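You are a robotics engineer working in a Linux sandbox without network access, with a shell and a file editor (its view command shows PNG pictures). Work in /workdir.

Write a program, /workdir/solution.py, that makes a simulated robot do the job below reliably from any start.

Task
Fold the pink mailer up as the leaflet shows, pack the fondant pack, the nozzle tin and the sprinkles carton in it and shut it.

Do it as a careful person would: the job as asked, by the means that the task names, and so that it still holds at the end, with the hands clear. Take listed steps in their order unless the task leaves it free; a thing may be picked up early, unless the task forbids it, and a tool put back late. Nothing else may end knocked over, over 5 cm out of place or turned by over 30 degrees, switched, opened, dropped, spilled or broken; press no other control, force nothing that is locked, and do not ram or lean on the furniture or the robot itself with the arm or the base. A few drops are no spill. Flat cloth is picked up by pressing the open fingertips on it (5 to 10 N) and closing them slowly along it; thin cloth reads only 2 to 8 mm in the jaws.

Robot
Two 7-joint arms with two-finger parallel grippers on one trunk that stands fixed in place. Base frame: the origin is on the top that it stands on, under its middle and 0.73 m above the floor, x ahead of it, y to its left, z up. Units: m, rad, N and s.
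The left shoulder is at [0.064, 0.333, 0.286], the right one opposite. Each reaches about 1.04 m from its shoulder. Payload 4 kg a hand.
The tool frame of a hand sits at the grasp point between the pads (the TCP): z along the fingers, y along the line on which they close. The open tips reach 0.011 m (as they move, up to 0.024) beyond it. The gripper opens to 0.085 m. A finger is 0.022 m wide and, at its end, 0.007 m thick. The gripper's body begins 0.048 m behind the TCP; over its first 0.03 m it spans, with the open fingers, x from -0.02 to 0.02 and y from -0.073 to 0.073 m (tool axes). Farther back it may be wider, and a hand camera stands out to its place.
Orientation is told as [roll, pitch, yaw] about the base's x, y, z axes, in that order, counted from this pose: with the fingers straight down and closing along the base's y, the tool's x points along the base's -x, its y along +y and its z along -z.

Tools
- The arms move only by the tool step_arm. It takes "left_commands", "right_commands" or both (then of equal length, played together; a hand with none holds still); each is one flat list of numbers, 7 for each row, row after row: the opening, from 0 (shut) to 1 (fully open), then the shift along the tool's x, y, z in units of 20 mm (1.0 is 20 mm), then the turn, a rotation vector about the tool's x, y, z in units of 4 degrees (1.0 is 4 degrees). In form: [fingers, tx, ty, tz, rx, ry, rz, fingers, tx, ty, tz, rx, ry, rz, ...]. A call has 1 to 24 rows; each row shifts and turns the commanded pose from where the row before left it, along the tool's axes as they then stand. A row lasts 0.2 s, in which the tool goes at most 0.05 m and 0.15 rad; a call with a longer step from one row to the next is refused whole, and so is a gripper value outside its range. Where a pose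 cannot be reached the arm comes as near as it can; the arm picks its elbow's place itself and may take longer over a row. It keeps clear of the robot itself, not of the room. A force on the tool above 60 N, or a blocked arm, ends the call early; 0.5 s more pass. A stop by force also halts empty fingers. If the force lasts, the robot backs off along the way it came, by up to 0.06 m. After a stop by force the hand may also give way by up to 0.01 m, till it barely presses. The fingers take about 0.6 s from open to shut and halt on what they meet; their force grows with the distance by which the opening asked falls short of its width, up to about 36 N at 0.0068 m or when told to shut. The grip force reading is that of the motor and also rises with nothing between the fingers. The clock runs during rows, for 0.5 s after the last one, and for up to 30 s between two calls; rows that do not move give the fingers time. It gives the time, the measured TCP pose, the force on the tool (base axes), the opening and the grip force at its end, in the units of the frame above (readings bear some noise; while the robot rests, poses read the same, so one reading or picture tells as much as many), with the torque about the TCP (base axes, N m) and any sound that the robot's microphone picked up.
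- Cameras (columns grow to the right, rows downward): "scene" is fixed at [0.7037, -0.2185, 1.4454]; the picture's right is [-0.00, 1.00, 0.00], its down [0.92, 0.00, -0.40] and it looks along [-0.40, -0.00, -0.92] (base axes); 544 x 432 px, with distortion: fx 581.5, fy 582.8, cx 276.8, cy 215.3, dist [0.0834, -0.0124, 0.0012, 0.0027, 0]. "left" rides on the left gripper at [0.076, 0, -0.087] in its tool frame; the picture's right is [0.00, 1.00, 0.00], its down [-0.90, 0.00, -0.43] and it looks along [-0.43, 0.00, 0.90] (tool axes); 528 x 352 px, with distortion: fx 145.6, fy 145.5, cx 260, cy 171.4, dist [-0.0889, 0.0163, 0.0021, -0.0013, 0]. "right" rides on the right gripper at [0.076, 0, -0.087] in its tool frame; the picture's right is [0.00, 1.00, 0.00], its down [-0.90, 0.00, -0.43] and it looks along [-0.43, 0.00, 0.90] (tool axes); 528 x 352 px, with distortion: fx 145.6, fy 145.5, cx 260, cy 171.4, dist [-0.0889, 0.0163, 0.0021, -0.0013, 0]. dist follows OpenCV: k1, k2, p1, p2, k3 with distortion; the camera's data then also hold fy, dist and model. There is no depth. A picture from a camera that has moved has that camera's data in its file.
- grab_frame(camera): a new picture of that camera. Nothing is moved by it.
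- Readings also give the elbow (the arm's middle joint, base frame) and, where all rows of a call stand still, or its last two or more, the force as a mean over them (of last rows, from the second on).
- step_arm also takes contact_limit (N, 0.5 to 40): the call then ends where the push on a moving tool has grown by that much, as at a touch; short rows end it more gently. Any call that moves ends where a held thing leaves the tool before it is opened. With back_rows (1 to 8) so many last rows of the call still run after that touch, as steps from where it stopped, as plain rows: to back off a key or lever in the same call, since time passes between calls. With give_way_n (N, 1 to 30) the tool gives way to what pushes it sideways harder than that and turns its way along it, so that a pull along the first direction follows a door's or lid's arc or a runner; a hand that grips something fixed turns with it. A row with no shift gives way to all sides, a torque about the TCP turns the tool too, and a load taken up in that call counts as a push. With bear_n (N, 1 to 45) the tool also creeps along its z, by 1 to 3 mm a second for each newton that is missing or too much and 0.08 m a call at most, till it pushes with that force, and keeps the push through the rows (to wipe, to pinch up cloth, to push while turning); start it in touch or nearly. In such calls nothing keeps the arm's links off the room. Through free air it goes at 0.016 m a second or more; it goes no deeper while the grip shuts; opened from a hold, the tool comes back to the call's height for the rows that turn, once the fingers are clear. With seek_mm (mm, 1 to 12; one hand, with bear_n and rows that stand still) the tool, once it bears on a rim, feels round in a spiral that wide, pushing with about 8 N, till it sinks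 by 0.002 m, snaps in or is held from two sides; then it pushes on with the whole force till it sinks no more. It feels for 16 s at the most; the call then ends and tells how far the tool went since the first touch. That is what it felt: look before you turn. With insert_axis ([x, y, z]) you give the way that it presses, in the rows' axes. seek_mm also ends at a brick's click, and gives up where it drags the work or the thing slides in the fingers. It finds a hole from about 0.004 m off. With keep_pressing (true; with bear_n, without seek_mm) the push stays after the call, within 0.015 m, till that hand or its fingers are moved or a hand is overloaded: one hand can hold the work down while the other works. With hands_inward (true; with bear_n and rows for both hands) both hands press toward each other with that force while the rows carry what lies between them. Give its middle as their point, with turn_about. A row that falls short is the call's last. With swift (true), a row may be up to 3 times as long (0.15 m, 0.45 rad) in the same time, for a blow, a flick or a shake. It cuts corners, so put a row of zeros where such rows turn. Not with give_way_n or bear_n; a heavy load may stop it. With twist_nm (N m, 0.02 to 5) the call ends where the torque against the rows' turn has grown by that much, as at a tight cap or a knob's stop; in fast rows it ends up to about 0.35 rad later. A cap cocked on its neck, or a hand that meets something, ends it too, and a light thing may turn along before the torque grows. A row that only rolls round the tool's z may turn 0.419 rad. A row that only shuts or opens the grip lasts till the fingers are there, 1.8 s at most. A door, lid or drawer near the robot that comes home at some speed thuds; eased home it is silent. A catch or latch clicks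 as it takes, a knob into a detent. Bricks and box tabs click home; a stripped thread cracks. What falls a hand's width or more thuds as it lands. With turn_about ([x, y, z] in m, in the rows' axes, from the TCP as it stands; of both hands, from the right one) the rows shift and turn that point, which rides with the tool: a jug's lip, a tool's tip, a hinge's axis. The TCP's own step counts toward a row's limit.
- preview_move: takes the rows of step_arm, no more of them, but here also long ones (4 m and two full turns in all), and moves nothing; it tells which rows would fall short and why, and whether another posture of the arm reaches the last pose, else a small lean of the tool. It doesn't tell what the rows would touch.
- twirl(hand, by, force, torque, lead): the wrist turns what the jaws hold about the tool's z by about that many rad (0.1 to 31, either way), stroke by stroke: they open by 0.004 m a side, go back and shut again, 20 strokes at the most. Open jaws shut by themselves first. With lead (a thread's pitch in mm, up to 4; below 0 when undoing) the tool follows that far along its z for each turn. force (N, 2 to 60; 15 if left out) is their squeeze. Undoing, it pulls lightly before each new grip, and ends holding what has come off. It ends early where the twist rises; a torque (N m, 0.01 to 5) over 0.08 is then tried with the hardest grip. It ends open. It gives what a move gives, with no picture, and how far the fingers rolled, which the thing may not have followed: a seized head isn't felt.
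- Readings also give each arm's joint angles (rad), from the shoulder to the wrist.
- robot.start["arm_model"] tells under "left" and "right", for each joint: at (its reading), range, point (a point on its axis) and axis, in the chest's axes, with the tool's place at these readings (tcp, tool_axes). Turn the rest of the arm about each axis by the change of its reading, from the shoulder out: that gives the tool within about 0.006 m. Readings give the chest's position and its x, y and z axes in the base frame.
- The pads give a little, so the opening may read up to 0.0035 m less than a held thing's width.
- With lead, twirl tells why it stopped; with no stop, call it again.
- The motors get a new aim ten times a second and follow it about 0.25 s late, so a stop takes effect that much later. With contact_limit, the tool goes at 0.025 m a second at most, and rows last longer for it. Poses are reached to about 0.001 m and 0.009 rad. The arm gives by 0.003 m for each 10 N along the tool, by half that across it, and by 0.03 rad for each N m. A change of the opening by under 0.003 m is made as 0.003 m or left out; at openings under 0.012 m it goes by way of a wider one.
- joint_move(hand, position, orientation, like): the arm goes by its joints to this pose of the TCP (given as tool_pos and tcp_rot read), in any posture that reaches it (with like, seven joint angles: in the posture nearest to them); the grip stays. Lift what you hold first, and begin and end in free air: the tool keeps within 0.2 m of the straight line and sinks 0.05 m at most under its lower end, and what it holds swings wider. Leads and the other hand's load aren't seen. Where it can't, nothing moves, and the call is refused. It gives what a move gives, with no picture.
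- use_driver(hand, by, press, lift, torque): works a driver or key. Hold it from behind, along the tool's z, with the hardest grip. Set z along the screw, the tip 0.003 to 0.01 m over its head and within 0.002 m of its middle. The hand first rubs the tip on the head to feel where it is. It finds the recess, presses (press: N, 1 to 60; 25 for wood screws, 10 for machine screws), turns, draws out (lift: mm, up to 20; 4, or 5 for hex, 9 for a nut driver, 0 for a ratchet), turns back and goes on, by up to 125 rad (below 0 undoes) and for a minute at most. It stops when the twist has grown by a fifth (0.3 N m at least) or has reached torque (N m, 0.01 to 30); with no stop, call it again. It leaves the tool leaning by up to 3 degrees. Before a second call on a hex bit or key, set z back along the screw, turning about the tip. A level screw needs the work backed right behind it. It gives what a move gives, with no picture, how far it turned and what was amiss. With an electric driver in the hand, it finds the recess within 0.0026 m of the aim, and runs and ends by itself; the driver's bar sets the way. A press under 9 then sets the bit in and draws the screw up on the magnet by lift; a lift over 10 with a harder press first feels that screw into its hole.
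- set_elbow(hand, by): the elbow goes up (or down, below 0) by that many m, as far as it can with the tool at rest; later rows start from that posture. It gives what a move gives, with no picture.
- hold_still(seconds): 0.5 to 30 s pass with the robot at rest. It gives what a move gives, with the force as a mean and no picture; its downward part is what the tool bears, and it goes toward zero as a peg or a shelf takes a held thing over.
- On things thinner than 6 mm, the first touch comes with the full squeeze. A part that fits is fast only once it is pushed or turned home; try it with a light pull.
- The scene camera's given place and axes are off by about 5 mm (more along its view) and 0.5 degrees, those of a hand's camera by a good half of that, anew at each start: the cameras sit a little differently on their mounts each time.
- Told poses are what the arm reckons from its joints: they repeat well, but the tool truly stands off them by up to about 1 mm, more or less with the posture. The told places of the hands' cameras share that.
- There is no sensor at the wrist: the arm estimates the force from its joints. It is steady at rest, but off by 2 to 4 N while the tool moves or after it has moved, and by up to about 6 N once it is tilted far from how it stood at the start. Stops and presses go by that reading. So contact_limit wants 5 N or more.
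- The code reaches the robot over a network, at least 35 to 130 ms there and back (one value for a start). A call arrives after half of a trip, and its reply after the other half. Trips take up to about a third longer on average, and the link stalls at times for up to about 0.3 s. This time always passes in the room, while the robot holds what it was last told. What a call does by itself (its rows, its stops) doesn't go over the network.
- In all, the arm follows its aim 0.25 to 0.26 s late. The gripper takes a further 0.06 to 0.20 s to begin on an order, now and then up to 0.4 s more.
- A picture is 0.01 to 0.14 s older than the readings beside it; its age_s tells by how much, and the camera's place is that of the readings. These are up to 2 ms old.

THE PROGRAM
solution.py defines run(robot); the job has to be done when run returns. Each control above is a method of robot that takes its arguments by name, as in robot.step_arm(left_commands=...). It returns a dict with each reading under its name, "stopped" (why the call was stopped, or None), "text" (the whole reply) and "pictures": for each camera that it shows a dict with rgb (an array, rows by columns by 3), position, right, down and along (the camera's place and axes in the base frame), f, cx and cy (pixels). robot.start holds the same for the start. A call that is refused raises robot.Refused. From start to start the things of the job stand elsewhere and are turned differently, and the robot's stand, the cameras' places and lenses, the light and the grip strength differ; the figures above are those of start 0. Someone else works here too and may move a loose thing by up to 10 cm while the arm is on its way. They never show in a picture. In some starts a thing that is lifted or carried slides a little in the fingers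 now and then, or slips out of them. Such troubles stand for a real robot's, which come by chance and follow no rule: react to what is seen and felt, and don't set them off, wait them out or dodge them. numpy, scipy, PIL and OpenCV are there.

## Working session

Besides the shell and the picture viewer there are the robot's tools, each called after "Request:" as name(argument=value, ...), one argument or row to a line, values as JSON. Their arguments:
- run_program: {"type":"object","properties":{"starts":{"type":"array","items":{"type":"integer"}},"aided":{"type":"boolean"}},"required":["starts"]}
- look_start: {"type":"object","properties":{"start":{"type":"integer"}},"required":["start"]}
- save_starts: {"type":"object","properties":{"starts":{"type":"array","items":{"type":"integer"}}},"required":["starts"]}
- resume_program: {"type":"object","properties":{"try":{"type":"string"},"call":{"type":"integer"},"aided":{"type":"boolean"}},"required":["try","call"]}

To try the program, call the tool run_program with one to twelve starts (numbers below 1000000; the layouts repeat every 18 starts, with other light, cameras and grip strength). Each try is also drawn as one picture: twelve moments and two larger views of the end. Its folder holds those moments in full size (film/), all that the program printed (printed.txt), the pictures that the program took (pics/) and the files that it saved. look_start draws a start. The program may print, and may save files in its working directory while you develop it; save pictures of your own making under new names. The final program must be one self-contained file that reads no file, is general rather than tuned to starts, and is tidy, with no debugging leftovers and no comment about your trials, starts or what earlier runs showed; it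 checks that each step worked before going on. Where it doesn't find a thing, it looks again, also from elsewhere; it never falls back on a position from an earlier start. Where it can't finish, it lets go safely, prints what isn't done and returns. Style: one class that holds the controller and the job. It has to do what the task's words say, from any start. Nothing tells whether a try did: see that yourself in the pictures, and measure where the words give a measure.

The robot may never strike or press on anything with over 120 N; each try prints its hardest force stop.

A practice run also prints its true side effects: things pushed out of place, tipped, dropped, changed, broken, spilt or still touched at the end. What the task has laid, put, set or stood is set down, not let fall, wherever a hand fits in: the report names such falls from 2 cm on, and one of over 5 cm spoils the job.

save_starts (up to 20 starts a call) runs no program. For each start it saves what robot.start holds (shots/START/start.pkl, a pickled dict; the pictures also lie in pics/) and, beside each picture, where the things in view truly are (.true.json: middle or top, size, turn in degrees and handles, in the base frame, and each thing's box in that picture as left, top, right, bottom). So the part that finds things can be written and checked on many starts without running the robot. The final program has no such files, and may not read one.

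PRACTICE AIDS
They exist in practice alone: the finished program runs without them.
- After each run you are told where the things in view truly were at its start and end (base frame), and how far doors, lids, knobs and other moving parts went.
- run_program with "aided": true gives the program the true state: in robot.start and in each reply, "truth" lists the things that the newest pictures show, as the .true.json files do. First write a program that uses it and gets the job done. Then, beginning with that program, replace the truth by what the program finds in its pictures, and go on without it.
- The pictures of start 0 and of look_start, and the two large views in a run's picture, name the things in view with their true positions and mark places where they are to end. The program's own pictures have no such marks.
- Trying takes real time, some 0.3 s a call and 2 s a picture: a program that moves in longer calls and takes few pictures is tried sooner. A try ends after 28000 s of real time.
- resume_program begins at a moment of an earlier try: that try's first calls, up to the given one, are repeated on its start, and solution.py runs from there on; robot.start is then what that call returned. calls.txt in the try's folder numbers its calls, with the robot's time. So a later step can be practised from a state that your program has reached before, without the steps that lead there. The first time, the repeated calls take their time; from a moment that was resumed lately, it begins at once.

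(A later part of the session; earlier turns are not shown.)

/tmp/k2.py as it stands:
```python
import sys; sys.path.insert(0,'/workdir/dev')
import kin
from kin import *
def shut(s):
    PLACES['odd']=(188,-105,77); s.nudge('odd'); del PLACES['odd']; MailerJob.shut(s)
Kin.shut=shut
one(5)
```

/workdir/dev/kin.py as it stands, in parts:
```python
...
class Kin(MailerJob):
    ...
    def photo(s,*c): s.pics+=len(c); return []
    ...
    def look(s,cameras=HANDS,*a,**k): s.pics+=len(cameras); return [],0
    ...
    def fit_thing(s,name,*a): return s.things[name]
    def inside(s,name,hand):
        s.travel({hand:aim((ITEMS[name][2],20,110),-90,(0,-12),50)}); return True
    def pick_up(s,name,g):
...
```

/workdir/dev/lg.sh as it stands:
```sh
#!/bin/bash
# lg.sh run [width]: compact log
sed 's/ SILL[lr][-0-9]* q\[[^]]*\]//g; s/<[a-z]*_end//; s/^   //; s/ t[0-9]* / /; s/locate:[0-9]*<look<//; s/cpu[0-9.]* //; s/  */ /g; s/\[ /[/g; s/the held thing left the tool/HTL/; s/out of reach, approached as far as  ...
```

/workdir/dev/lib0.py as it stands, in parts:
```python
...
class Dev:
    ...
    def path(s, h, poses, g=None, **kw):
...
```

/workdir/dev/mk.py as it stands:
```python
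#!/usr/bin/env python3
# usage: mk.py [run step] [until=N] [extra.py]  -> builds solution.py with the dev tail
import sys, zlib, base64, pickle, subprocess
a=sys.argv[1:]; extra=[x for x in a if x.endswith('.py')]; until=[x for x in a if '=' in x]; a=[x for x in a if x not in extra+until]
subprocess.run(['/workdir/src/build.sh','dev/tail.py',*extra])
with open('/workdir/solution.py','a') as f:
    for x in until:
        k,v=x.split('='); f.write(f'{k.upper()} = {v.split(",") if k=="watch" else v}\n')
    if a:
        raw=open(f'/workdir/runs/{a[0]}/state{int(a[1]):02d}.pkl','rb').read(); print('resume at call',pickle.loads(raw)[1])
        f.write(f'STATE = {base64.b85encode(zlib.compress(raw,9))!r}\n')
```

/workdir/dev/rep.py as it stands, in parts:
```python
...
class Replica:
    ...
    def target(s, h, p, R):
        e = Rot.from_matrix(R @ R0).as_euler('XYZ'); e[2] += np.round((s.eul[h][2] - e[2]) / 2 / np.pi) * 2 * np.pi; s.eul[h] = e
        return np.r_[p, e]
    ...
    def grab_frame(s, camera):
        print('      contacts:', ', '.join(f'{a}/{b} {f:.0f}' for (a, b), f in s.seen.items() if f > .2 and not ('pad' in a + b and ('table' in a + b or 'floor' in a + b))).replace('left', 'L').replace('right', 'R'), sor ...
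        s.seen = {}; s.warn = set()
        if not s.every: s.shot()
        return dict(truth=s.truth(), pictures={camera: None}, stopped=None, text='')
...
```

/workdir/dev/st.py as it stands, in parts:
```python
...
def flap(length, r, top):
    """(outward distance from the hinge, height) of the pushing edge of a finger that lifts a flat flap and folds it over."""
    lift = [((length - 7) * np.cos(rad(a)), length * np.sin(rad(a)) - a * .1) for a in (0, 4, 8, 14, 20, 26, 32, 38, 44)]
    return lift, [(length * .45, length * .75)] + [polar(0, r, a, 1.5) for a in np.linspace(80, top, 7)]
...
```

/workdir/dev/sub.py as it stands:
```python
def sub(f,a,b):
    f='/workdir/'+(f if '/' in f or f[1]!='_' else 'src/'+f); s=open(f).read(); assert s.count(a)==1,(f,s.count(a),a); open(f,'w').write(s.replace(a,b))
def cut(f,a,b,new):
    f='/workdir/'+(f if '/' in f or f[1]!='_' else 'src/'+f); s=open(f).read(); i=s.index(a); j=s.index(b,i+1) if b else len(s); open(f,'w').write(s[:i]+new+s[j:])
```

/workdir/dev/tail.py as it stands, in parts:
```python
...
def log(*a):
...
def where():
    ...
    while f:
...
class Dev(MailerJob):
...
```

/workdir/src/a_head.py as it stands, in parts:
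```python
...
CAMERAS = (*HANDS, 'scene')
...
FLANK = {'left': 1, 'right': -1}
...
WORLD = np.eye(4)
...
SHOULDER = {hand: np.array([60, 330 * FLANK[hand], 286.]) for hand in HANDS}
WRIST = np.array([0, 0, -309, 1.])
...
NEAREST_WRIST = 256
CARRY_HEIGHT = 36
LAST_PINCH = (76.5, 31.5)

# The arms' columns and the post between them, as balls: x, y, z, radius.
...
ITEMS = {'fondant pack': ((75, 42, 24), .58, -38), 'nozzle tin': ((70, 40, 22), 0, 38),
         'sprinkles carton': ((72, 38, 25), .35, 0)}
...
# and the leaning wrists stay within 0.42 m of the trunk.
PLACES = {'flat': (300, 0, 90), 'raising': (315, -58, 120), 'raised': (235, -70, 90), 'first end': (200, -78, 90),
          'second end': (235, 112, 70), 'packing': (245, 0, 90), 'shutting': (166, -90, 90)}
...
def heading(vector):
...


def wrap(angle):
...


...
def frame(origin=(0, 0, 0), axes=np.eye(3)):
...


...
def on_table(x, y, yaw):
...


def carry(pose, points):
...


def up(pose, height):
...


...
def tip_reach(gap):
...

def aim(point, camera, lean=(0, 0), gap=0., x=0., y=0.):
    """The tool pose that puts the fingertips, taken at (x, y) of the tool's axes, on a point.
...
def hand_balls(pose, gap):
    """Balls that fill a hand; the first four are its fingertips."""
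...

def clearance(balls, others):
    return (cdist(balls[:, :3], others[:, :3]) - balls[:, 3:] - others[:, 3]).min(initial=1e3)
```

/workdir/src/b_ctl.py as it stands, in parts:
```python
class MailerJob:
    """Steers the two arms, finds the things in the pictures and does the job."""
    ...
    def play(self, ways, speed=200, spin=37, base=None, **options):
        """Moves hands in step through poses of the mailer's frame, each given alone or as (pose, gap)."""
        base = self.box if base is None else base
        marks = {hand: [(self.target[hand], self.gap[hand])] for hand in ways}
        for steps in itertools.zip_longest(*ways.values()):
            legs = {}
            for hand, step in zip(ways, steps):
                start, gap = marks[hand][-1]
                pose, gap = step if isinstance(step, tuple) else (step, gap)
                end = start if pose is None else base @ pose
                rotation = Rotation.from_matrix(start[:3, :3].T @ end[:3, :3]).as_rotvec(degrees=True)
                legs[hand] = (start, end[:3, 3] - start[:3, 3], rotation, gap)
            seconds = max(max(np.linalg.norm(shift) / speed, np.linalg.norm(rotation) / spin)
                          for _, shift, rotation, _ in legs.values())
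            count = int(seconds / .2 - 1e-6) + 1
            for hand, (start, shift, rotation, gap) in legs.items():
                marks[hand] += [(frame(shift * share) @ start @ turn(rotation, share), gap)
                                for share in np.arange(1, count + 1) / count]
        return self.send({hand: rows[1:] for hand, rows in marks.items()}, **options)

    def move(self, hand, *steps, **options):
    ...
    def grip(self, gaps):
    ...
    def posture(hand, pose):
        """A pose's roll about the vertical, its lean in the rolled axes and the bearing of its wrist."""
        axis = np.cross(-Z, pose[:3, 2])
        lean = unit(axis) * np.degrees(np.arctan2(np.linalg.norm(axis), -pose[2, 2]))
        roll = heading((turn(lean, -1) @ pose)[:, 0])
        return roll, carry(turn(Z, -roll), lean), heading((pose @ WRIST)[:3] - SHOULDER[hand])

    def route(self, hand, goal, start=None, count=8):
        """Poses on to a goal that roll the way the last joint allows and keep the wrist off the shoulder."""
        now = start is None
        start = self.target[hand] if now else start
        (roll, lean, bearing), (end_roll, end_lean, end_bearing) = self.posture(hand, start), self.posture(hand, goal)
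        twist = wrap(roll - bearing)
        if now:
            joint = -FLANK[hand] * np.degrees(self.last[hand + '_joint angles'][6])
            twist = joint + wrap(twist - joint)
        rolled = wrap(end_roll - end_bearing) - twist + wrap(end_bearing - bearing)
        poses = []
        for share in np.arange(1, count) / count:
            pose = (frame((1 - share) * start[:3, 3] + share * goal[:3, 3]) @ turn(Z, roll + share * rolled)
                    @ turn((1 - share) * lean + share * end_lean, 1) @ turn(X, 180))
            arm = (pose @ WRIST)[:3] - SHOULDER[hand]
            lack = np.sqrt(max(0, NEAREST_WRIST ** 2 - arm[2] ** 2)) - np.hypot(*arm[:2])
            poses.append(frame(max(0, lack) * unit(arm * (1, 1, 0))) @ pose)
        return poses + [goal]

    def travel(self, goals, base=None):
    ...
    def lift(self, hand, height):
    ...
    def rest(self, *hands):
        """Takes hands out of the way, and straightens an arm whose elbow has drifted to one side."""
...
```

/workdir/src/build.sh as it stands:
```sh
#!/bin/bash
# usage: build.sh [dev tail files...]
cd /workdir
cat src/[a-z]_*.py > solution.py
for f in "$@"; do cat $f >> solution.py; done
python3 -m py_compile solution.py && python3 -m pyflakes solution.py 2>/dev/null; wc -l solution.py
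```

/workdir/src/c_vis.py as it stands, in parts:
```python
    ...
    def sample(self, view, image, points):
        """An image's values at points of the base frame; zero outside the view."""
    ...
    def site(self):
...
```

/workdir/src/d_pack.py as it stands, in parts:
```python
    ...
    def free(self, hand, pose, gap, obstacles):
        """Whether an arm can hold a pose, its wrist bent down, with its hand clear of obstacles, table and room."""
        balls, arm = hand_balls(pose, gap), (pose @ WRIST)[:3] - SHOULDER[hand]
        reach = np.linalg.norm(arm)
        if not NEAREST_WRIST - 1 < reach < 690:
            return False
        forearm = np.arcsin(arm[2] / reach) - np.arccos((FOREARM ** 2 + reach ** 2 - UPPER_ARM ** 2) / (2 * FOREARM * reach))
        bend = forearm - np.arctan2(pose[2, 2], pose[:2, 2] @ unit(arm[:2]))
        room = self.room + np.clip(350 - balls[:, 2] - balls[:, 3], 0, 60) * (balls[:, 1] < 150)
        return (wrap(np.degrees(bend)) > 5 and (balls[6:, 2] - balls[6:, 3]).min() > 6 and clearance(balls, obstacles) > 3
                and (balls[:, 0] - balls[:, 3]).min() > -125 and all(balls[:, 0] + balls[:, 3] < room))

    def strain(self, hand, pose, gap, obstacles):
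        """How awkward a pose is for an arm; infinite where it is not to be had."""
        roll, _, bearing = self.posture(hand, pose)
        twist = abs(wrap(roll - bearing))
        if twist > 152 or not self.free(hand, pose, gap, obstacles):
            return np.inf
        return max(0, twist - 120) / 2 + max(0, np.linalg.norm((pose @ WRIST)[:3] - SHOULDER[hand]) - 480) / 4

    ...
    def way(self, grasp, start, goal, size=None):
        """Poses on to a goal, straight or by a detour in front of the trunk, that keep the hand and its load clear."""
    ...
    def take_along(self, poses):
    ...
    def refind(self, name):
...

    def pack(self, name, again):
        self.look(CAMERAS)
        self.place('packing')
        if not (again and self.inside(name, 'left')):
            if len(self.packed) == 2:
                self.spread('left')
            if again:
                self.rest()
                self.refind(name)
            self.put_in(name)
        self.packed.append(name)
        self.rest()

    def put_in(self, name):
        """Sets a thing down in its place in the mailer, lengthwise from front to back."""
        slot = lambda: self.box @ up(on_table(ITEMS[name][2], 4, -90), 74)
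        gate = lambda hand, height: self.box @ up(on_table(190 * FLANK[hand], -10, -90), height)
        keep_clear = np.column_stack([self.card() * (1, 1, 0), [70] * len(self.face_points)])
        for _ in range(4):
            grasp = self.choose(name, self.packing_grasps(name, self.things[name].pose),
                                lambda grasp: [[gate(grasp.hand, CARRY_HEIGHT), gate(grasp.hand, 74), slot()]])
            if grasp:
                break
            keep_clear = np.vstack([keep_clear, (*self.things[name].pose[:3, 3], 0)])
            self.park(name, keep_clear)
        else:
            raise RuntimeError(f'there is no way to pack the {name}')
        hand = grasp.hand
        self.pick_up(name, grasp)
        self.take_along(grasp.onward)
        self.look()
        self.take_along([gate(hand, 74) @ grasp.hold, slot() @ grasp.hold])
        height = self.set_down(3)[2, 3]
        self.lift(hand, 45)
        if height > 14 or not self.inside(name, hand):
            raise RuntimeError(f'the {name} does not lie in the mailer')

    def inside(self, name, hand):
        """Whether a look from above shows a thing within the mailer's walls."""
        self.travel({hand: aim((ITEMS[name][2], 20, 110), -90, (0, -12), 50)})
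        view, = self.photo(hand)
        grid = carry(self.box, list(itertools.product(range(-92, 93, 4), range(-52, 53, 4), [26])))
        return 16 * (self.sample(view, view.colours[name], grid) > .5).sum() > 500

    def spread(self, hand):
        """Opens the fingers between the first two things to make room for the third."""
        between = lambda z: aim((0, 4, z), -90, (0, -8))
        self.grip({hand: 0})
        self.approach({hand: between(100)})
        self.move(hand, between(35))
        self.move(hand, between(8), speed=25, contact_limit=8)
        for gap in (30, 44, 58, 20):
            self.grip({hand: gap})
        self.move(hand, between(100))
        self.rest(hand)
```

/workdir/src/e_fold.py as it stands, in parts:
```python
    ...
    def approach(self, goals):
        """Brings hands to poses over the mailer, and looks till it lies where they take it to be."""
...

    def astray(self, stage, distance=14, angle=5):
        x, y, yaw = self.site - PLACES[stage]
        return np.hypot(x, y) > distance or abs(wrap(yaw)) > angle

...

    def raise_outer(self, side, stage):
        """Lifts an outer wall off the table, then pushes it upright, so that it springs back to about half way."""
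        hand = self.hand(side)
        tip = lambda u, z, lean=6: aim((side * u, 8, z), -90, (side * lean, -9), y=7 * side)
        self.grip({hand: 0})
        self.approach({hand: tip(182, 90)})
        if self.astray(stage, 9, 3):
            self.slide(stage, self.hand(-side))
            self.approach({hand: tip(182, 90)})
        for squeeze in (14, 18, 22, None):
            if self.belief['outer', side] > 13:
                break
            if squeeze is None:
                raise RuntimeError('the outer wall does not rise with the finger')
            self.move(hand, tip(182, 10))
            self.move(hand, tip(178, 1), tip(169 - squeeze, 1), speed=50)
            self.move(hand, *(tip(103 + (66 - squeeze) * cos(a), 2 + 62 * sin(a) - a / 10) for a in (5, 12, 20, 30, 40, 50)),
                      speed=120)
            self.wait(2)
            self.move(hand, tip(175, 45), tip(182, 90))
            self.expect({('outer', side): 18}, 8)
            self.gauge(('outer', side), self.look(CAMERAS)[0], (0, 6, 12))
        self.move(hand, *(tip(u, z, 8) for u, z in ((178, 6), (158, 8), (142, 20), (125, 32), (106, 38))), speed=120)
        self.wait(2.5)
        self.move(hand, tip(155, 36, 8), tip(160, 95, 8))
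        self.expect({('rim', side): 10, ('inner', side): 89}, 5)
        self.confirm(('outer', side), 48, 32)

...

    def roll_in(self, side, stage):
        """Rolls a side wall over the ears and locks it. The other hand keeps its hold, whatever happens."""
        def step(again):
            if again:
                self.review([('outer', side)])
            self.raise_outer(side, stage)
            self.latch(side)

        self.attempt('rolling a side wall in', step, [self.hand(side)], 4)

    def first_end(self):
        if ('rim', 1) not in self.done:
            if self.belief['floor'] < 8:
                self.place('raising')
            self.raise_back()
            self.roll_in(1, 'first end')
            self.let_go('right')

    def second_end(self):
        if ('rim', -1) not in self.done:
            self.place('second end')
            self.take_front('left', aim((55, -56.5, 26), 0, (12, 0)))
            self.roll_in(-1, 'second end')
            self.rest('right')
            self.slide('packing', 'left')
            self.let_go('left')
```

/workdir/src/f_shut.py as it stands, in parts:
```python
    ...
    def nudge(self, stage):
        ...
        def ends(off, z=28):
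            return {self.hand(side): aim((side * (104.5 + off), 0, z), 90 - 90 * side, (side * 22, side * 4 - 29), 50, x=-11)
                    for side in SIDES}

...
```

```bash
cd /workdir && for s in 073_start64 073_start73 073_start75 065_start42; do echo == $s; dev/lg.sh $s 200 | grep -B5 -A9 -E "TROUBLE.*(HTL|slipped)" | grep -E "pick_up|take_along|lift|PICK|FIT|set_down|let_down" | cut -c1-150; done; grep -l -E "held thing left|slipped" runs/0[4-7]*/printed.txt | wc -l;  grep -h -E "Trouble.*(held thing left|slipped)" runs/0[4-7]*/printed.txt | cut -c1-110
```

```text
== 073_start64
 FIT nozzle tin (array([291.6, -352.1]), 60, np.float64(0.14)) (array([291., -351., 11.]), -120.0)
c385 pick_up:875<pick_up |R [-354 -43 12] g66 F[-1 0 2] 
c386 grip:268<pick_up |R [-355 -43 8] g40 F[-1 0 2] 
c387 lift:324<pick_up |R [-354 -43 43] g38 F[-1 0 1] 
c388 take_along:886<put_in |R [-350 -42 42] g0 F[0 1 1] ['row 1 (right hand): HTL']
c389 grip:268<let_down |R [-350 -42 45] g49 F[-1 0 0] 
== 073_start73
 FIT nozzle tin (array([289.2, 355. ]), 120, np.float64(0.13)) (array([290., 354., 11.]), 120.0)
c387 pick_up:875<pick_up |L [356 -42 12] g66 F[0 -1 2] 
c388 grip:268<pick_up |L [356 -41 7] g40 F[0 -1 3] 
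c389 lift:324<pick_up |L [356 -41 42] g40 F[0 0 0] 
c390 take_along:886<put_in |L [255 -23 41] g0 F[0 1 2] ['row 10 (left hand): HTL']
c391 grip:268<let_down |L [254 -23 44] g50 F[0 0 2] 
 PICK nozzle tin at [277.2 282.2] left angle 180 lean 8 cost 0 for pick_up:1632<put_in<pack
== 073_start75
 FIT nozzle tin (array([288.4, 329.8]), 0, np.float64(0.07)) (array([290., 330., 11.]), 180.0)
c406 pick_up:875<pick_up |L [331 -46 11] g66 F[-1 -1 0] 
c407 grip:268<pick_up |L [331 -46 6] g40 F[-1 -1 0] 
c408 lift:324<pick_up |L [331 -46 42] g40 F[-1 -1 -2] 
c409 take_along:886<put_in |L [190 -10 41] g0 F[-1 1 0] ['row 8 (left hand): HTL']
c410 grip:268<let_down |L [190 -10 43] g49 F[-1 1 0] 
== 065_start42
 FIT nozzle tin (array([255.6, 404.2]), 0, np.float64(0.19)) (array([260., 406., 11.]), 0.0)
c464 pick_up:851<pick_up |L [407 -8 12] g67 F[-1 -1 1] 
c465 grip:260<pick_up |L [406 -8 7] g40 F[0 -1 0] 
c466 lift:316<pick_up |L [406 -7 43] g40 F[0 -1 -1] 
c467 take_along:862<put_in |L [258 -8 40] g0 F[0 0 1] ['row 6 (left hand): HTL']
c468 grip:260<let_down |L [258 -9 43] g49 F[0 0 1] 
 PICK nozzle tin at [246.6 318.8] left angle 0 lean 16 cost 4 for pick_up:1534<put_in<pack
4
Trouble while packing the nozzle tin: stopped in row 6 (left hand): the held thing left the tool; the commande
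Trouble while packing the nozzle tin: stopped in row 1 (right hand): the held thing left the tool; the command
Trouble while packing the nozzle tin: stopped in row 10 (left hand): the held thing left the tool; the command
Trouble while packing the nozzle tin: stopped in row 8 (left hand): the held thing left the tool; the commande
```

```bash
cd /workdir && cat > /tmp/ed.py <<'E'
import sys; sys.path.insert(0,'dev')
from sub import *
sub('a_head.py',"'first end': (200, -78, 90)","'first end': (206, -88, 90)")
sub('a_head.py','CARRY_HEIGHT = 36\n','CARRY_HEIGHT = 36\nSINKING_SPEED = 85\n')
sub('a_head.py','''def clearance(balls''','''def arm_span(hand, pose):
    """The way from an arm's shoulder to its wrist."""
    return (pose @ WRIST)[:3] - SHOULDER[hand]


def clearance(balls''')
sub('b_ctl.py','''            seconds = max(max(np.linalg.norm(shift) / speed, np.linalg.norm(rotation) / spin)
                          for _, shift, rotation, _ in legs.values())
''','''            seconds = max(max(np.linalg.norm(shift) / speed, np.linalg.norm(rotation) / spin,
                              -shift[2] / SINKING_SPEED * (start[2, 3] + shift[2] < 100))
                          for start, shift, rotation, _ in legs.values())
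''')
sub('b_ctl.py','heading((pose @ WRIST)[:3] - SHOULDER[hand])','heading(arm_span(hand, pose))')
sub('b_ctl.py','arm = (pose @ WRIST)[:3] - SHOULDER[hand]','arm = arm_span(hand, pose)')
sub('d_pack.py','balls, arm = hand_balls(pose, gap), (pose @ WRIST)[:3] - SHOULDER[hand]','balls, arm = hand_balls(pose, gap), arm_span(hand, pose)')
sub('d_pack.py','np.linalg.norm((pose @ WRIST)[:3] - SHOULDER[hand])','np.linalg.norm(arm_span(hand, pose))')
cut('e_fold.py','''    def raise_outer(self, side, stage):''','''            self.move(hand, *(tip(103 + (66''','''    def raise_outer(self, side):
        """Lifts an outer wall off the table, then pushes it upright, so that it springs back to about half way.

        The finger comes down well beside the standing inner wall. It leans as far as the arm needs to unfold.
        """
        def tip(u, z, lean=6):
            return aim((side * u, 8, z), -90, (side * lean, -fore), y=7 * side)

        hand, fore = self.hand(side), 9
        self.grip({hand: 0})
        self.approach({hand: tip(182, 90)})
        while fore < 25 and np.linalg.norm(arm_span(hand, self.box @ tip(182, 0))) < NEAREST_WRIST + 6:
            fore += 1
        for squeeze in (14, 18, 22, None):
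            if self.belief['outer', side] > 13:
                break
            if squeeze is None:
                raise RuntimeError('the outer wall does not rise with the finger')
            self.move(hand, tip(206, 75, 2), tip(206, 12, 2), tip(184, 8))
            self.move(hand, tip(178, 1), tip(169 - squeeze, 1), speed=50)
''')
sub('e_fold.py','''        self.move(hand, *(tip(u, z, 8) for u, z in ((178, 6), (158, 8), (142, 20), (125, 32), (106, 38))), speed=120)
''','''        self.move(hand, tip(200, 75, 3), tip(200, 12, 3), tip(178, 6, 7))
        self.move(hand, *(tip(u, z, 8) for u, z in ((158, 8), (142, 20), (125, 32), (106, 38))), speed=120)
''')
sub('e_fold.py','def roll_in(self, side, stage):','def roll_in(self, side):')
sub('e_fold.py','self.raise_outer(side, stage)\n','self.raise_outer(side)\n')
sub('e_fold.py',"self.roll_in(1, 'first end')",'self.roll_in(1)')
sub('e_fold.py',"self.roll_in(-1, 'second end')",'self.roll_in(-1)')
sub('e_fold.py','def astray(self, stage, distance=14, angle=5):','def astray(self, stage):')
sub('e_fold.py','np.hypot(x, y) > distance or abs(wrap(yaw)) > angle','np.hypot(x, y) > 14 or abs(wrap(yaw)) > 5')
sub('g_run.py','tries=7','tries=9')
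sub('f_shut.py','(side * 22, side * 4 - 29), 50','(side * 22, side * 5 - 30), 50')
# fallen things
cut('d_pack.py','''    def pack(self, name, again):''','''    def put_in''','''    def pack(self, name, again):
        self.look(CAMERAS)
        self.place('packing')
        if not (again and self.rescue(name)):
            if len(self.packed) == 2:
                self.spread('left')
            if again:
                self.rest()
                self.refind(name)
            self.put_in(name)
        self.packed.append(name)
        self.rest()

''')
sub('d_pack.py','''        if height > 14 or not self.inside(name, hand):
            raise RuntimeError(f'the {name} does not lie in the mailer')
''','''        if height > 14 or not self.lies_well(self.sight(name, hand)):
            raise RuntimeError(f'the {name} does not lie well in the mailer')
''')
cut('d_pack.py','''    def inside(self, name, hand):''','''    def spread''','''    def sight(self, name, hand, stations=(0,)):
        """The middle (u, v) of a thing in or close to the mailer, seen from above at these u; else None."""
        grid = np.array(list(itertools.product(range(-170, 171, 3), range(-120, 55, 3), [24])))
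        hits = seen = 0
        for u in stations:
            self.travel({hand: aim((u, 22, 110), -90, (0, -14), 50)})
            view, = self.photo(hand)
            coloured = view.colours[name] > .5
            hits += self.sample(view, coloured, carry(self.box, grid))
            seen += self.sample(view, coloured | ~view.hidden, carry(self.box, grid))
        patch = grid[hits > seen / 2, :2]
        return np.median(patch, axis=0) if 9 * len(patch) > 350 else None

    @staticmethod
    def lies_well(place):
        """Whether a thing at this place leaves room for the lid's wings and its tuck flap."""
        return place is not None and abs(place[0]) < 58 and abs(place[1] - 4) < 22

    def rescue(self, name):
        """Drags a thing that has fallen against a wall clear of it. Returns whether it then lies in the mailer."""
        for _ in range(4):
            self.grip({'left': 50})
            place = self.sight(name, 'left', (60, -60))
            self.rest()
            if place is None or abs(place[0]) > 150 or self.lies_well(place):
                return self.lies_well(place)
            within = abs(place[0]) < 98 and place[1] > -56
            side = 1 if place[0] > 0 else -1
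            goal = (np.clip(place[0], -40, 40), 4) if within else (side * 190, place[1])
            hand, tip = self.hand(side), lambda point, z: aim((*point, z), -90, (0, -14))
            self.grip({hand: 0})
            self.travel({hand: tip(place, 105)})
            self.move(hand, tip(place, 10), speed=25, contact_limit=6)
            self.move(hand, tip(goal, (self.target[hand] @ frame((0, 0, tip_reach(0))))[2, 3] - 1), speed=40)
            self.lift(hand, 85)
            self.rest()
            self.look(CAMERAS)
        raise RuntimeError(f'the {name} lies against a wall of the mailer')

''')
E
python3 /tmp/ed.py && sed -i 's/^    def inside(s,name,hand):/    def sight(s,name,hand,st=(0,)):/; s/s.travel({hand:aim((ITEMS\[name\]\[2\],20,110),-90,(0,-12),50)}); return True/s.travel({hand:aim((0,22,110),-90,(0,-14),50)}); return np.array([ITEMS[name][2],4])/' dev/kin.py && cd dev && python3 /tmp/k2.py | tail -16; ls ../runs/073_start72/*.pkl | tail -3; grep -n "STEP" ../runs/073_start72/log.txt ../runs/073_start64/log.txt | cut -c1-100
```

```text
   pick noz at [ 107. -192.] left angle 180 lean -8 cost 35 for park
   pick fon at [  0. 550.] left angle 180 lean 8 cost 0 for put_in
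   pick noz at [290. 355.] left angle 0 lean 8 cost 0 for put_in
   pick spr at [ 290. -330.] right angle 0 lean 8 cost 0 for put_in
The mailer is folded, packed and shut.
5 sim 661s calls 304 pics 119 cpu 13
      begin<fold_front q7 right 175
      fold_front q7 right 172
      finish<fold_front q7 right 171
      finish<fold_front hands right -2
      fold_back_ear<crease_side hands left 1
      fold_back_ear<crease_side hands right 1
      stroke<raise_back sill right 12
      latch<roll_in sill left 18
      leave<lower_lid sill left 15
      leave<lower_lid sill right 15
../runs/073_start72/view121.pkl
../runs/073_start72/view122.pkl
../runs/073_start72/view123.pkl
../runs/073_start72/log.txt:1:STEP 0 looking for the mailer and the things c0 t0
../runs/073_start72/log.txt:12:STEP 1 clearing the table c15 t23
../runs/073_start72/log.txt:45:STEP 2 folding the front wall c49 t98
../runs/073_start72/log.txt:96:STEP 3 creasing the ears and inner wall of an end c106 t179
../runs/073_start72/log.txt:141:STEP 4 creasing the ears and inner wall of an end c155 t262
../runs/073_start72/log.txt:175:STEP 5 locking the first end c192 t323
../runs/073_start72/log.txt:255:STEP 6 locking the second end c277 t457
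../runs/073_start72/log.txt:317:STEP 7 packing the fondant pack c342 t560
../runs/073_start72/log.txt:338:STEP 8 packing the nozzle tin c367 t594
../runs/073_start72/log.txt:360:STEP 9 packing the sprinkles carton c393 t626
../runs/073_start72/log.txt:393:STEP 10 lowering the lid c431 t678
../runs/073_start72/log.txt:417:STEP 11 tucking the lid in c456 t725
../runs/073_start64/log.txt:1:STEP 0 looking for the mailer and the things c0 t0
../runs/073_start64/log.txt:14:STEP 1 clearing the table c16 t26
../runs/073_start64/log.txt:47:STEP 2 folding the front wall c51 t98
../runs/073_start64/log.txt:103:STEP 3 creasing the ears and inner wall of an end c116 t178
../runs/073_start64/log.txt:147:STEP 4 creasing the ears and inner wall of an end c164 t268
../runs/073_start64/log.txt:180:STEP 5 locking the first end c200 t327
../runs/073_start64/log.txt:260:STEP 6 locking the second end c285 t463
../runs/073_start64/log.txt:320:STEP 7 packing the fondant pack c349 t569
../runs/073_start64/log.txt:342:STEP 8 packing the nozzle tin c374 t603
../runs/073_start64/log.txt:361:STEP 8 packing the nozzle tin c392 t629 AGAIN
../runs/073_start64/log.txt:376:STEP 8 packing the nozzle tin c411 t660 AGAIN
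../runs/073_start64/log.txt:399:STEP 9 packing the sprinkles carton c441 t706
../runs/073_start64/log.txt:433:STEP 10 lowering the lid c479 t758
../runs/073_start64/log.txt:458:STEP 11 tucking the lid in c505 t807
```

```bash
cd /workdir && cat > /tmp/ed.py <<'E'
import sys; sys.path.insert(0,'dev')
from sub import *
sub('d_pack.py','range(-170, 171, 3)','range(-210, 211, 3)')
sub('d_pack.py',"(60, -60))","(90, 0, -90))")
sub('d_pack.py','abs(place[0]) > 150','abs(place[0]) > 176')
sub('d_pack.py','(side * 190, place[1])','(side * 205, place[1])')
E
python3 /tmp/ed.py; cat > dev/x_drop.py <<'E'
def _take_along(s, poses):
    name, grasp = s.held; hand = grasp.hand
    rng = np.random.default_rng(int(np.asarray(s.robot.start['pictures']['scene']['rgb']).sum()))
    victim = ['nozzle tin', 'nozzle tin', 'sprinkles carton', 'fondant pack'][rng.integers(4)]; u = rng.uniform(75, 150)
    if name == victim and len(poses) == 2 and not hasattr(s, 'dropped') and 'put_in' in where():
        s.dropped = True; at = lambda u: s.box @ up(on_table(u * FLANK[hand], -3, -90), 74) @ grasp.hold
        log('INJECT drop', name, hand, round(u))
        s.move(hand, poses[0], at(u + 22), (at(u - 25), grasp.width + 12), base=WORLD, speed=120); s.held = None; s.grip({hand: grasp.width + 12})
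        items(s); raise RuntimeError('injected drop')
    MailerJob.take_along(s, poses)
Dev.take_along = _take_along
def items(s):
    s.fresh = set()
    for c in CAMERAS:
        for t in s.robot.grab_frame(camera=c).get('truth') or []: s.T[t['name']] = t; s.fresh.add(t['name'])
    log(' ITEMS', *[f"{n[:3]}{carry(np.linalg.inv(s.box), 1000 * np.array(s.T[n]['centre'])).round().astype(int)}y{wrap(s.T[n].get('yaw', 0) - s.site[2]):.0f}" for n in ITEMS if n in s.fresh])
def _sight(s, name, *a):
    p = MailerJob.sight(s, name, *a); log(' SIGHT', name, p); items(s); return p
Dev.sight = _sight
E
python3 dev/mk.py dev/x_drop.py
```

```text
1726 solution.py
```

Request:
run_program(
  starts=[85,86,87,88,89,77,84,81,82,79],
  aided=true,
)

```text
start 85: the program ran to its end; ended at 768 s after 537 calls; force stops 0; side effects: none; picture: runs/074_start85/film.png
truly, at the start (base frame, m): pink mailer middle [0.206, -0.144, 0.002], turned 60.0 degrees; fondant pack middle [0.23, -0.525, 0.012], turned -44.0 degrees; pink mailer inside top [0.202, -0.142, 0.003], turned 60.0 degrees; nozzle tin middle [0.278, 0.151, 0.011], turned -20.0 degrees; sprinkles carton middle [0.098, 0.193, 0.013], turned 162.0 degrees; pink mailer right front ear middle [0.341, -0.078, 0.002], turned to -0.0 degrees (shut 90.0, open 0.0); pink mailer right inner wall middle [0.304, 0.026, 0.002], turned to 0.0 degrees (shut 90.0, open 0.0); pink mailer right wall top middle [0.289, -0.002, 0.002], turned to 0.0 degrees (shut 90.0, open 0.0); pink mailer right outer wall middle [0.272, -0.03, 0.002], turned to -0.0 degrees (shut 90.0, open 0.0); pink mailer left front ear middle [0.216, -0.294, 0.002], turned to -0.0 degrees (shut 90.0, open 0.0); pink mailer front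 wall middle [0.28, -0.187, 0.002], turned to 0.0 degrees (shut 90.0, open 0.0)
truly, at the end (base frame, m): pink mailer left wall top middle [0.166, -0.19, 0.059], turned to 91.8 degrees (shut 90.0, open 0.0); pink mailer left outer wall middle [0.166, -0.194, 0.031], turned to 89.5 degrees (shut 90.0, open 0.0); pink mailer left lid wing middle [0.166, -0.183, 0.038], turned to 88.4 degrees (shut 90.0, open 0.0); pink mailer front wall middle [0.224, -0.091, 0.03], turned to 89.1 degrees (shut 90.0, open 0.0); pink mailer lid middle [0.167, -0.09, 0.06], turned to 88.5 degrees (shut 90.0, open 0.0); pink mailer right wall top middle [0.168, 0.01, 0.06], turned to 88.5 degrees (shut 90.0, open 0.0); pink mailer right outer wall middle [0.168, 0.013, 0.031], turned to 89.5 degrees (shut 90.0, open 0.0)
truly, parts that move: pink mailer right front ear turns from 90 (shut) to 0 (open) degrees: -0 at the start, -16.2 to 152 on the way, 89.5 at the end; pink mailer right inner wall turns from 90 (shut) to 0 (open) degrees: 0 at the start, 0 to 154.4 on the way, 91.2 at the end; pink mailer right wall top turns from 90 (shut) to 0 (open) degrees: 0 at the start, 0 to 90.8 on the way, 88.5 at the end; pink mailer right outer wall turns from 90 (shut) to 0 (open) degrees: -0 at the start, -0.1 to 90.5 on the way, 89.5 at the end; pink mailer left front ear turns from 90 (shut) to 0 (open) degrees: -0 at the start, -16.2 to 153.1 on the way, 89.5 at the end; pink mailer front wall turns from 90 (shut) to 0 (open) degrees: 0 at the start, 0 to 142.3 on the way, 89.1 at the end; pink mailer left outer wall turns from 90 (shut) to 0 (open) degrees: -0 at the start, -0.1 to 90.6 on the way, 89.5 at the end; pink mailer right back ear turns from 90 (shut) to 0 (open) degrees: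 0 at the start, 0 to 151.4 on the way, 89.5 at the end
Trouble while packing the nozzle tin: injected drop.
The mailer is folded, packed and shut.
end 537 765.4

start 86: the program ran to its end; ended at 880 s after 562 calls; force stops 0; side effects: none; picture: runs/074_start86/film.png
truly, at the start (base frame, m): pink mailer middle [0.242, -0.063, 0.002], turned 74.0 degrees; fondant pack middle [0.194, -0.414, 0.012], turned 39.0 degrees; pink mailer inside top [0.239, -0.062, 0.003], turned 74.0 degrees; nozzle tin middle [0.212, 0.267, 0.011], turned -98.0 degrees; sprinkles carton middle [-0.002, 0.147, 0.013], turned -27.0 degrees; pink mailer right front ear middle [0.358, 0.033, 0.002], turned to -0.0 degrees (shut 90.0, open 0.0); pink mailer right inner wall middle [0.297, 0.126, 0.002], turned to 0.0 degrees (shut 90.0, open 0.0); pink mailer right wall top middle [0.288, 0.095, 0.002], turned to 0.0 degrees (shut 90.0, open 0.0); pink mailer right outer wall middle [0.279, 0.064, 0.002], turned to -0.0 degrees (shut 90.0, open 0.0); pink mailer left front ear middle [0.288, -0.207, 0.002], turned to -0.0 degrees (shut 90.0, open 0.0); pink mailer left wall top middle [0.196, -0.222, 0.002], turned to 0.0 degrees (shut 90.0, open 0.0); pink mailer front wall middle [0.324, -0.087, 0.002], turned to 0.0 degrees (shut 90.0, open 0.0); pink mailer left outer wall middle [0.205, -0.191, 0.002], turned to -0.0 degrees (shut 90.0, open 0.0); pink mailer left inner wall middle [0.188, -0.252, 0.002], turned to 0.0 degrees (shut 90.0, open 0.0); pink mailer right back ear middle [0.196, 0.08, 0.002], turned to 0.0 degrees (shut 90.0, open 0.0); pink mailer left back ear middle [0.127, -0.16, 0.002], turned to 0.0 degrees (shut 90.0, open 0.0)
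truly, at the end (base frame, m): pink mailer left wall top middle [0.167, -0.191, 0.06], turned to 88.9 degrees (shut 90.0, open 0.0); pink mailer left outer wall middle [0.167, -0.194, 0.031], turned to 89.5 degrees (shut 90.0, open 0.0); pink mailer left lid wing middle [0.167, -0.183, 0.037], turned to 88.6 degrees (shut 90.0, open 0.0); pink mailer left inner wall middle [0.167, -0.187, 0.031], turned to 90.7 degrees (shut 90.0, open 0.0); pink mailer front wall middle [0.225, -0.091, 0.03], turned to 89.4 degrees (shut 90.0, open 0.0); pink mailer tuck flap middle [0.222, -0.091, 0.032], turned to 89.6 degrees (shut 90.0, open 0.0); pink mailer lid middle [0.168, -0.091, 0.059], turned to 90.0 degrees (shut 90.0, open 0.0); pink mailer back wall middle [0.112, -0.09, 0.031], turned to 91.0 degrees (shut 90.0, open 0.0); pink mailer right wall top middle [0.169, 0.01, 0.06], turned to 89.9 degrees (shut 90.0, open 0.0); pink mailer right outer wall middle [0.169, 0.013, 0.031], turned to 89.5 degrees (shut 90.0, open 0.0); pink mailer right lid wing middle [0.169, 0.002, 0.037], turned to 88.4 degrees (shut 90.0, open 0.0)
truly, parts that move: pink mailer right front ear turns from 90 (shut) to 0 (open) degrees: -0 at the start, -9.8 to 151.1 on the way, 89.5 at the end; pink mailer right inner wall turns from 90 (shut) to 0 (open) degrees: 0 at the start, 0 to 154.3 on the way, 89.2 at the end; pink mailer right wall top turns from 90 (shut) to 0 (open) degrees: 0 at the start, 0 to 91.9 on the way, 89.9 at the end; pink mailer right outer wall turns from 90 (shut) to 0 (open) degrees: -0 at the start, -0.1 to 90.5 on the way, 89.5 at the end; pink mailer left front ear turns from 90 (shut) to 0 (open) degrees: -0 at the start, -9.8 to 152.3 on the way, 89.5 at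 the end; pink mailer left wall top turns from 90 (shut) to 0 (open) degrees: 0 at the start, 0 to 90.5 on the way, 88.9 at the end; pink mailer front wall turns from 90 (shut) to 0 (open) degrees: 0 at the start, 0 to 139.6 on the way, 89.4 at the end; pink mailer left outer wall turns from 90 (shut) to 0 (open) degrees: -0 at the start, -0.1 to 90.6 on the way, 89.5 at the end
Trouble while packing the fondant pack: the fondant pack is not where it was.
Trouble while packing the sprinkles carton: injected drop.
The mailer is folded, packed and shut.
end 562 877.0

start 87: the program ran to its end; ended at 1159 s after 795 calls; force stops 0; side effects: none; picture: runs/074_start87/film.png
truly, at the start (base frame, m): pink mailer middle [0.172, -0.134, 0.002], turned 80.0 degrees; fondant pack middle [0.253, -0.387, 0.012], turned -146.0 degrees; pink mailer inside top [0.168, -0.133, 0.003], turned 80.0 degrees; nozzle tin middle [0.128, 0.203, 0.011], turned -65.0 degrees; sprinkles carton middle [0.231, 0.184, 0.013], turned 69.0 degrees; pink mailer left front ear middle [0.234, -0.271, 0.002], turned to -0.0 degrees (shut 90.0, open 0.0); pink mailer right front ear middle [0.276, -0.025, 0.002], turned to -0.0 degrees (shut 90.0, open 0.0)
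truly, at the end (base frame, m): pink mailer left wall top middle [0.165, -0.192, 0.059], turned to 92.4 degrees (shut 90.0, open 0.0); pink mailer left outer wall middle [0.165, -0.196, 0.031], turned to 89.5 degrees (shut 90.0, open 0.0); pink mailer left lid wing middle [0.165, -0.185, 0.037], turned to 88.3 degrees (shut 90.0, open 0.0); pink mailer left inner wall middle [0.165, -0.189, 0.031], turned to 87.4 degrees (shut 90.0, open 0.0); pink mailer front wall middle [0.224, -0.094, 0.03], turned to 89.2 degrees (shut 90.0, open 0.0); pink mailer tuck flap middle [0.221, -0.094, 0.032], turned to 89.8 degrees (shut 90.0, open 0.0); pink mailer lid middle [0.167, -0.092, 0.059], turned to 89.8 degrees (shut 90.0, open 0.0); pink mailer back wall middle [0.111, -0.091, 0.031], turned to 91.2 degrees (shut 90.0, open 0.0); pink mailer right wall top middle [0.17, 0.008, 0.06], turned to 89.8 degrees (shut 90.0, open 0.0); pink mailer right outer wall middle [0.17, 0.011, 0.031], turned to 89.6 degrees (shut 90.0, open 0.0); pink mailer right inner wall middle [0.17, 0.005, 0.031], turned to 90.4 degrees (shut 90.0, open 0.0); pink mailer right lid wing middle [0.17, 0.0, 0.037], turned to 87.9 degrees (shut 90.0, open 0.0)
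truly, parts that move: pink mailer left front ear turns from 90 (shut) to 0 (open) degrees: -0 at the start, -11.5 to 150.4 on the way, 89.5 at the end; pink mailer right front ear turns from 90 (shut) to 0 (open) degrees: -0 at the start, -11.5 to 151.8 on the way, 89.5 at the end; pink mailer front wall turns from 90 (shut) to 0 (open) degrees: 0 at the start, 0 to 140.3 on the way, 89.2 at the end; pink mailer left wall top turns from 90 (shut) to 0 (open) degrees: 0 at the start, 0 to 95.1 on the way, 92.4 at the end; pink mailer left outer wall turns from 90 (shut) to 0 (open) degrees: -0 at the start, -0.1 to 90.6 on the way, 89.5 at the end; pink mailer left inner wall turns from 90 (shut) to 0 (open) degrees: 0 at the start, 0 to 154.3 on the way, 87.4 at the end; pink mailer right inner wall turns from 90 (shut) to 0 (open) degrees: 0 at the start, 0 to 154.4 on the way, 90.4 at the end; pink mailer right wall top turns from 90 (shut) to 0 (open) degrees: 0 at the start, 0 to 92.1 on the way, 89.8 at the end
Trouble while moving the nozzle tin aside: stopped in row 8 (left hand): the held thing left the tool; the commanded pose is now the measured one.
Trouble while rolling a side wall in: the mailer has moved.
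Trouble while packing the sprinkles carton: the sprinkles carton is not where it was.
Trouble while packing the sprinkles carton: injected drop.
Trouble while packing the sprinkles carton: the sprinkles carton lies against a wall of the mailer.
Trouble while packing the sprinkles carton: the sprinkles carton lies against a wall of the mailer.
The mailer is folded, packed and shut.
end 795 1157.0

start 88: the program ran to its end; ended at 1553 s after 1028 calls; force stops 1, the hardest at 60 N; side effects: kit fondant was dropped, not set down; fondant pack was let fall 6 cm into its place; picture: runs/074_start88/film.png
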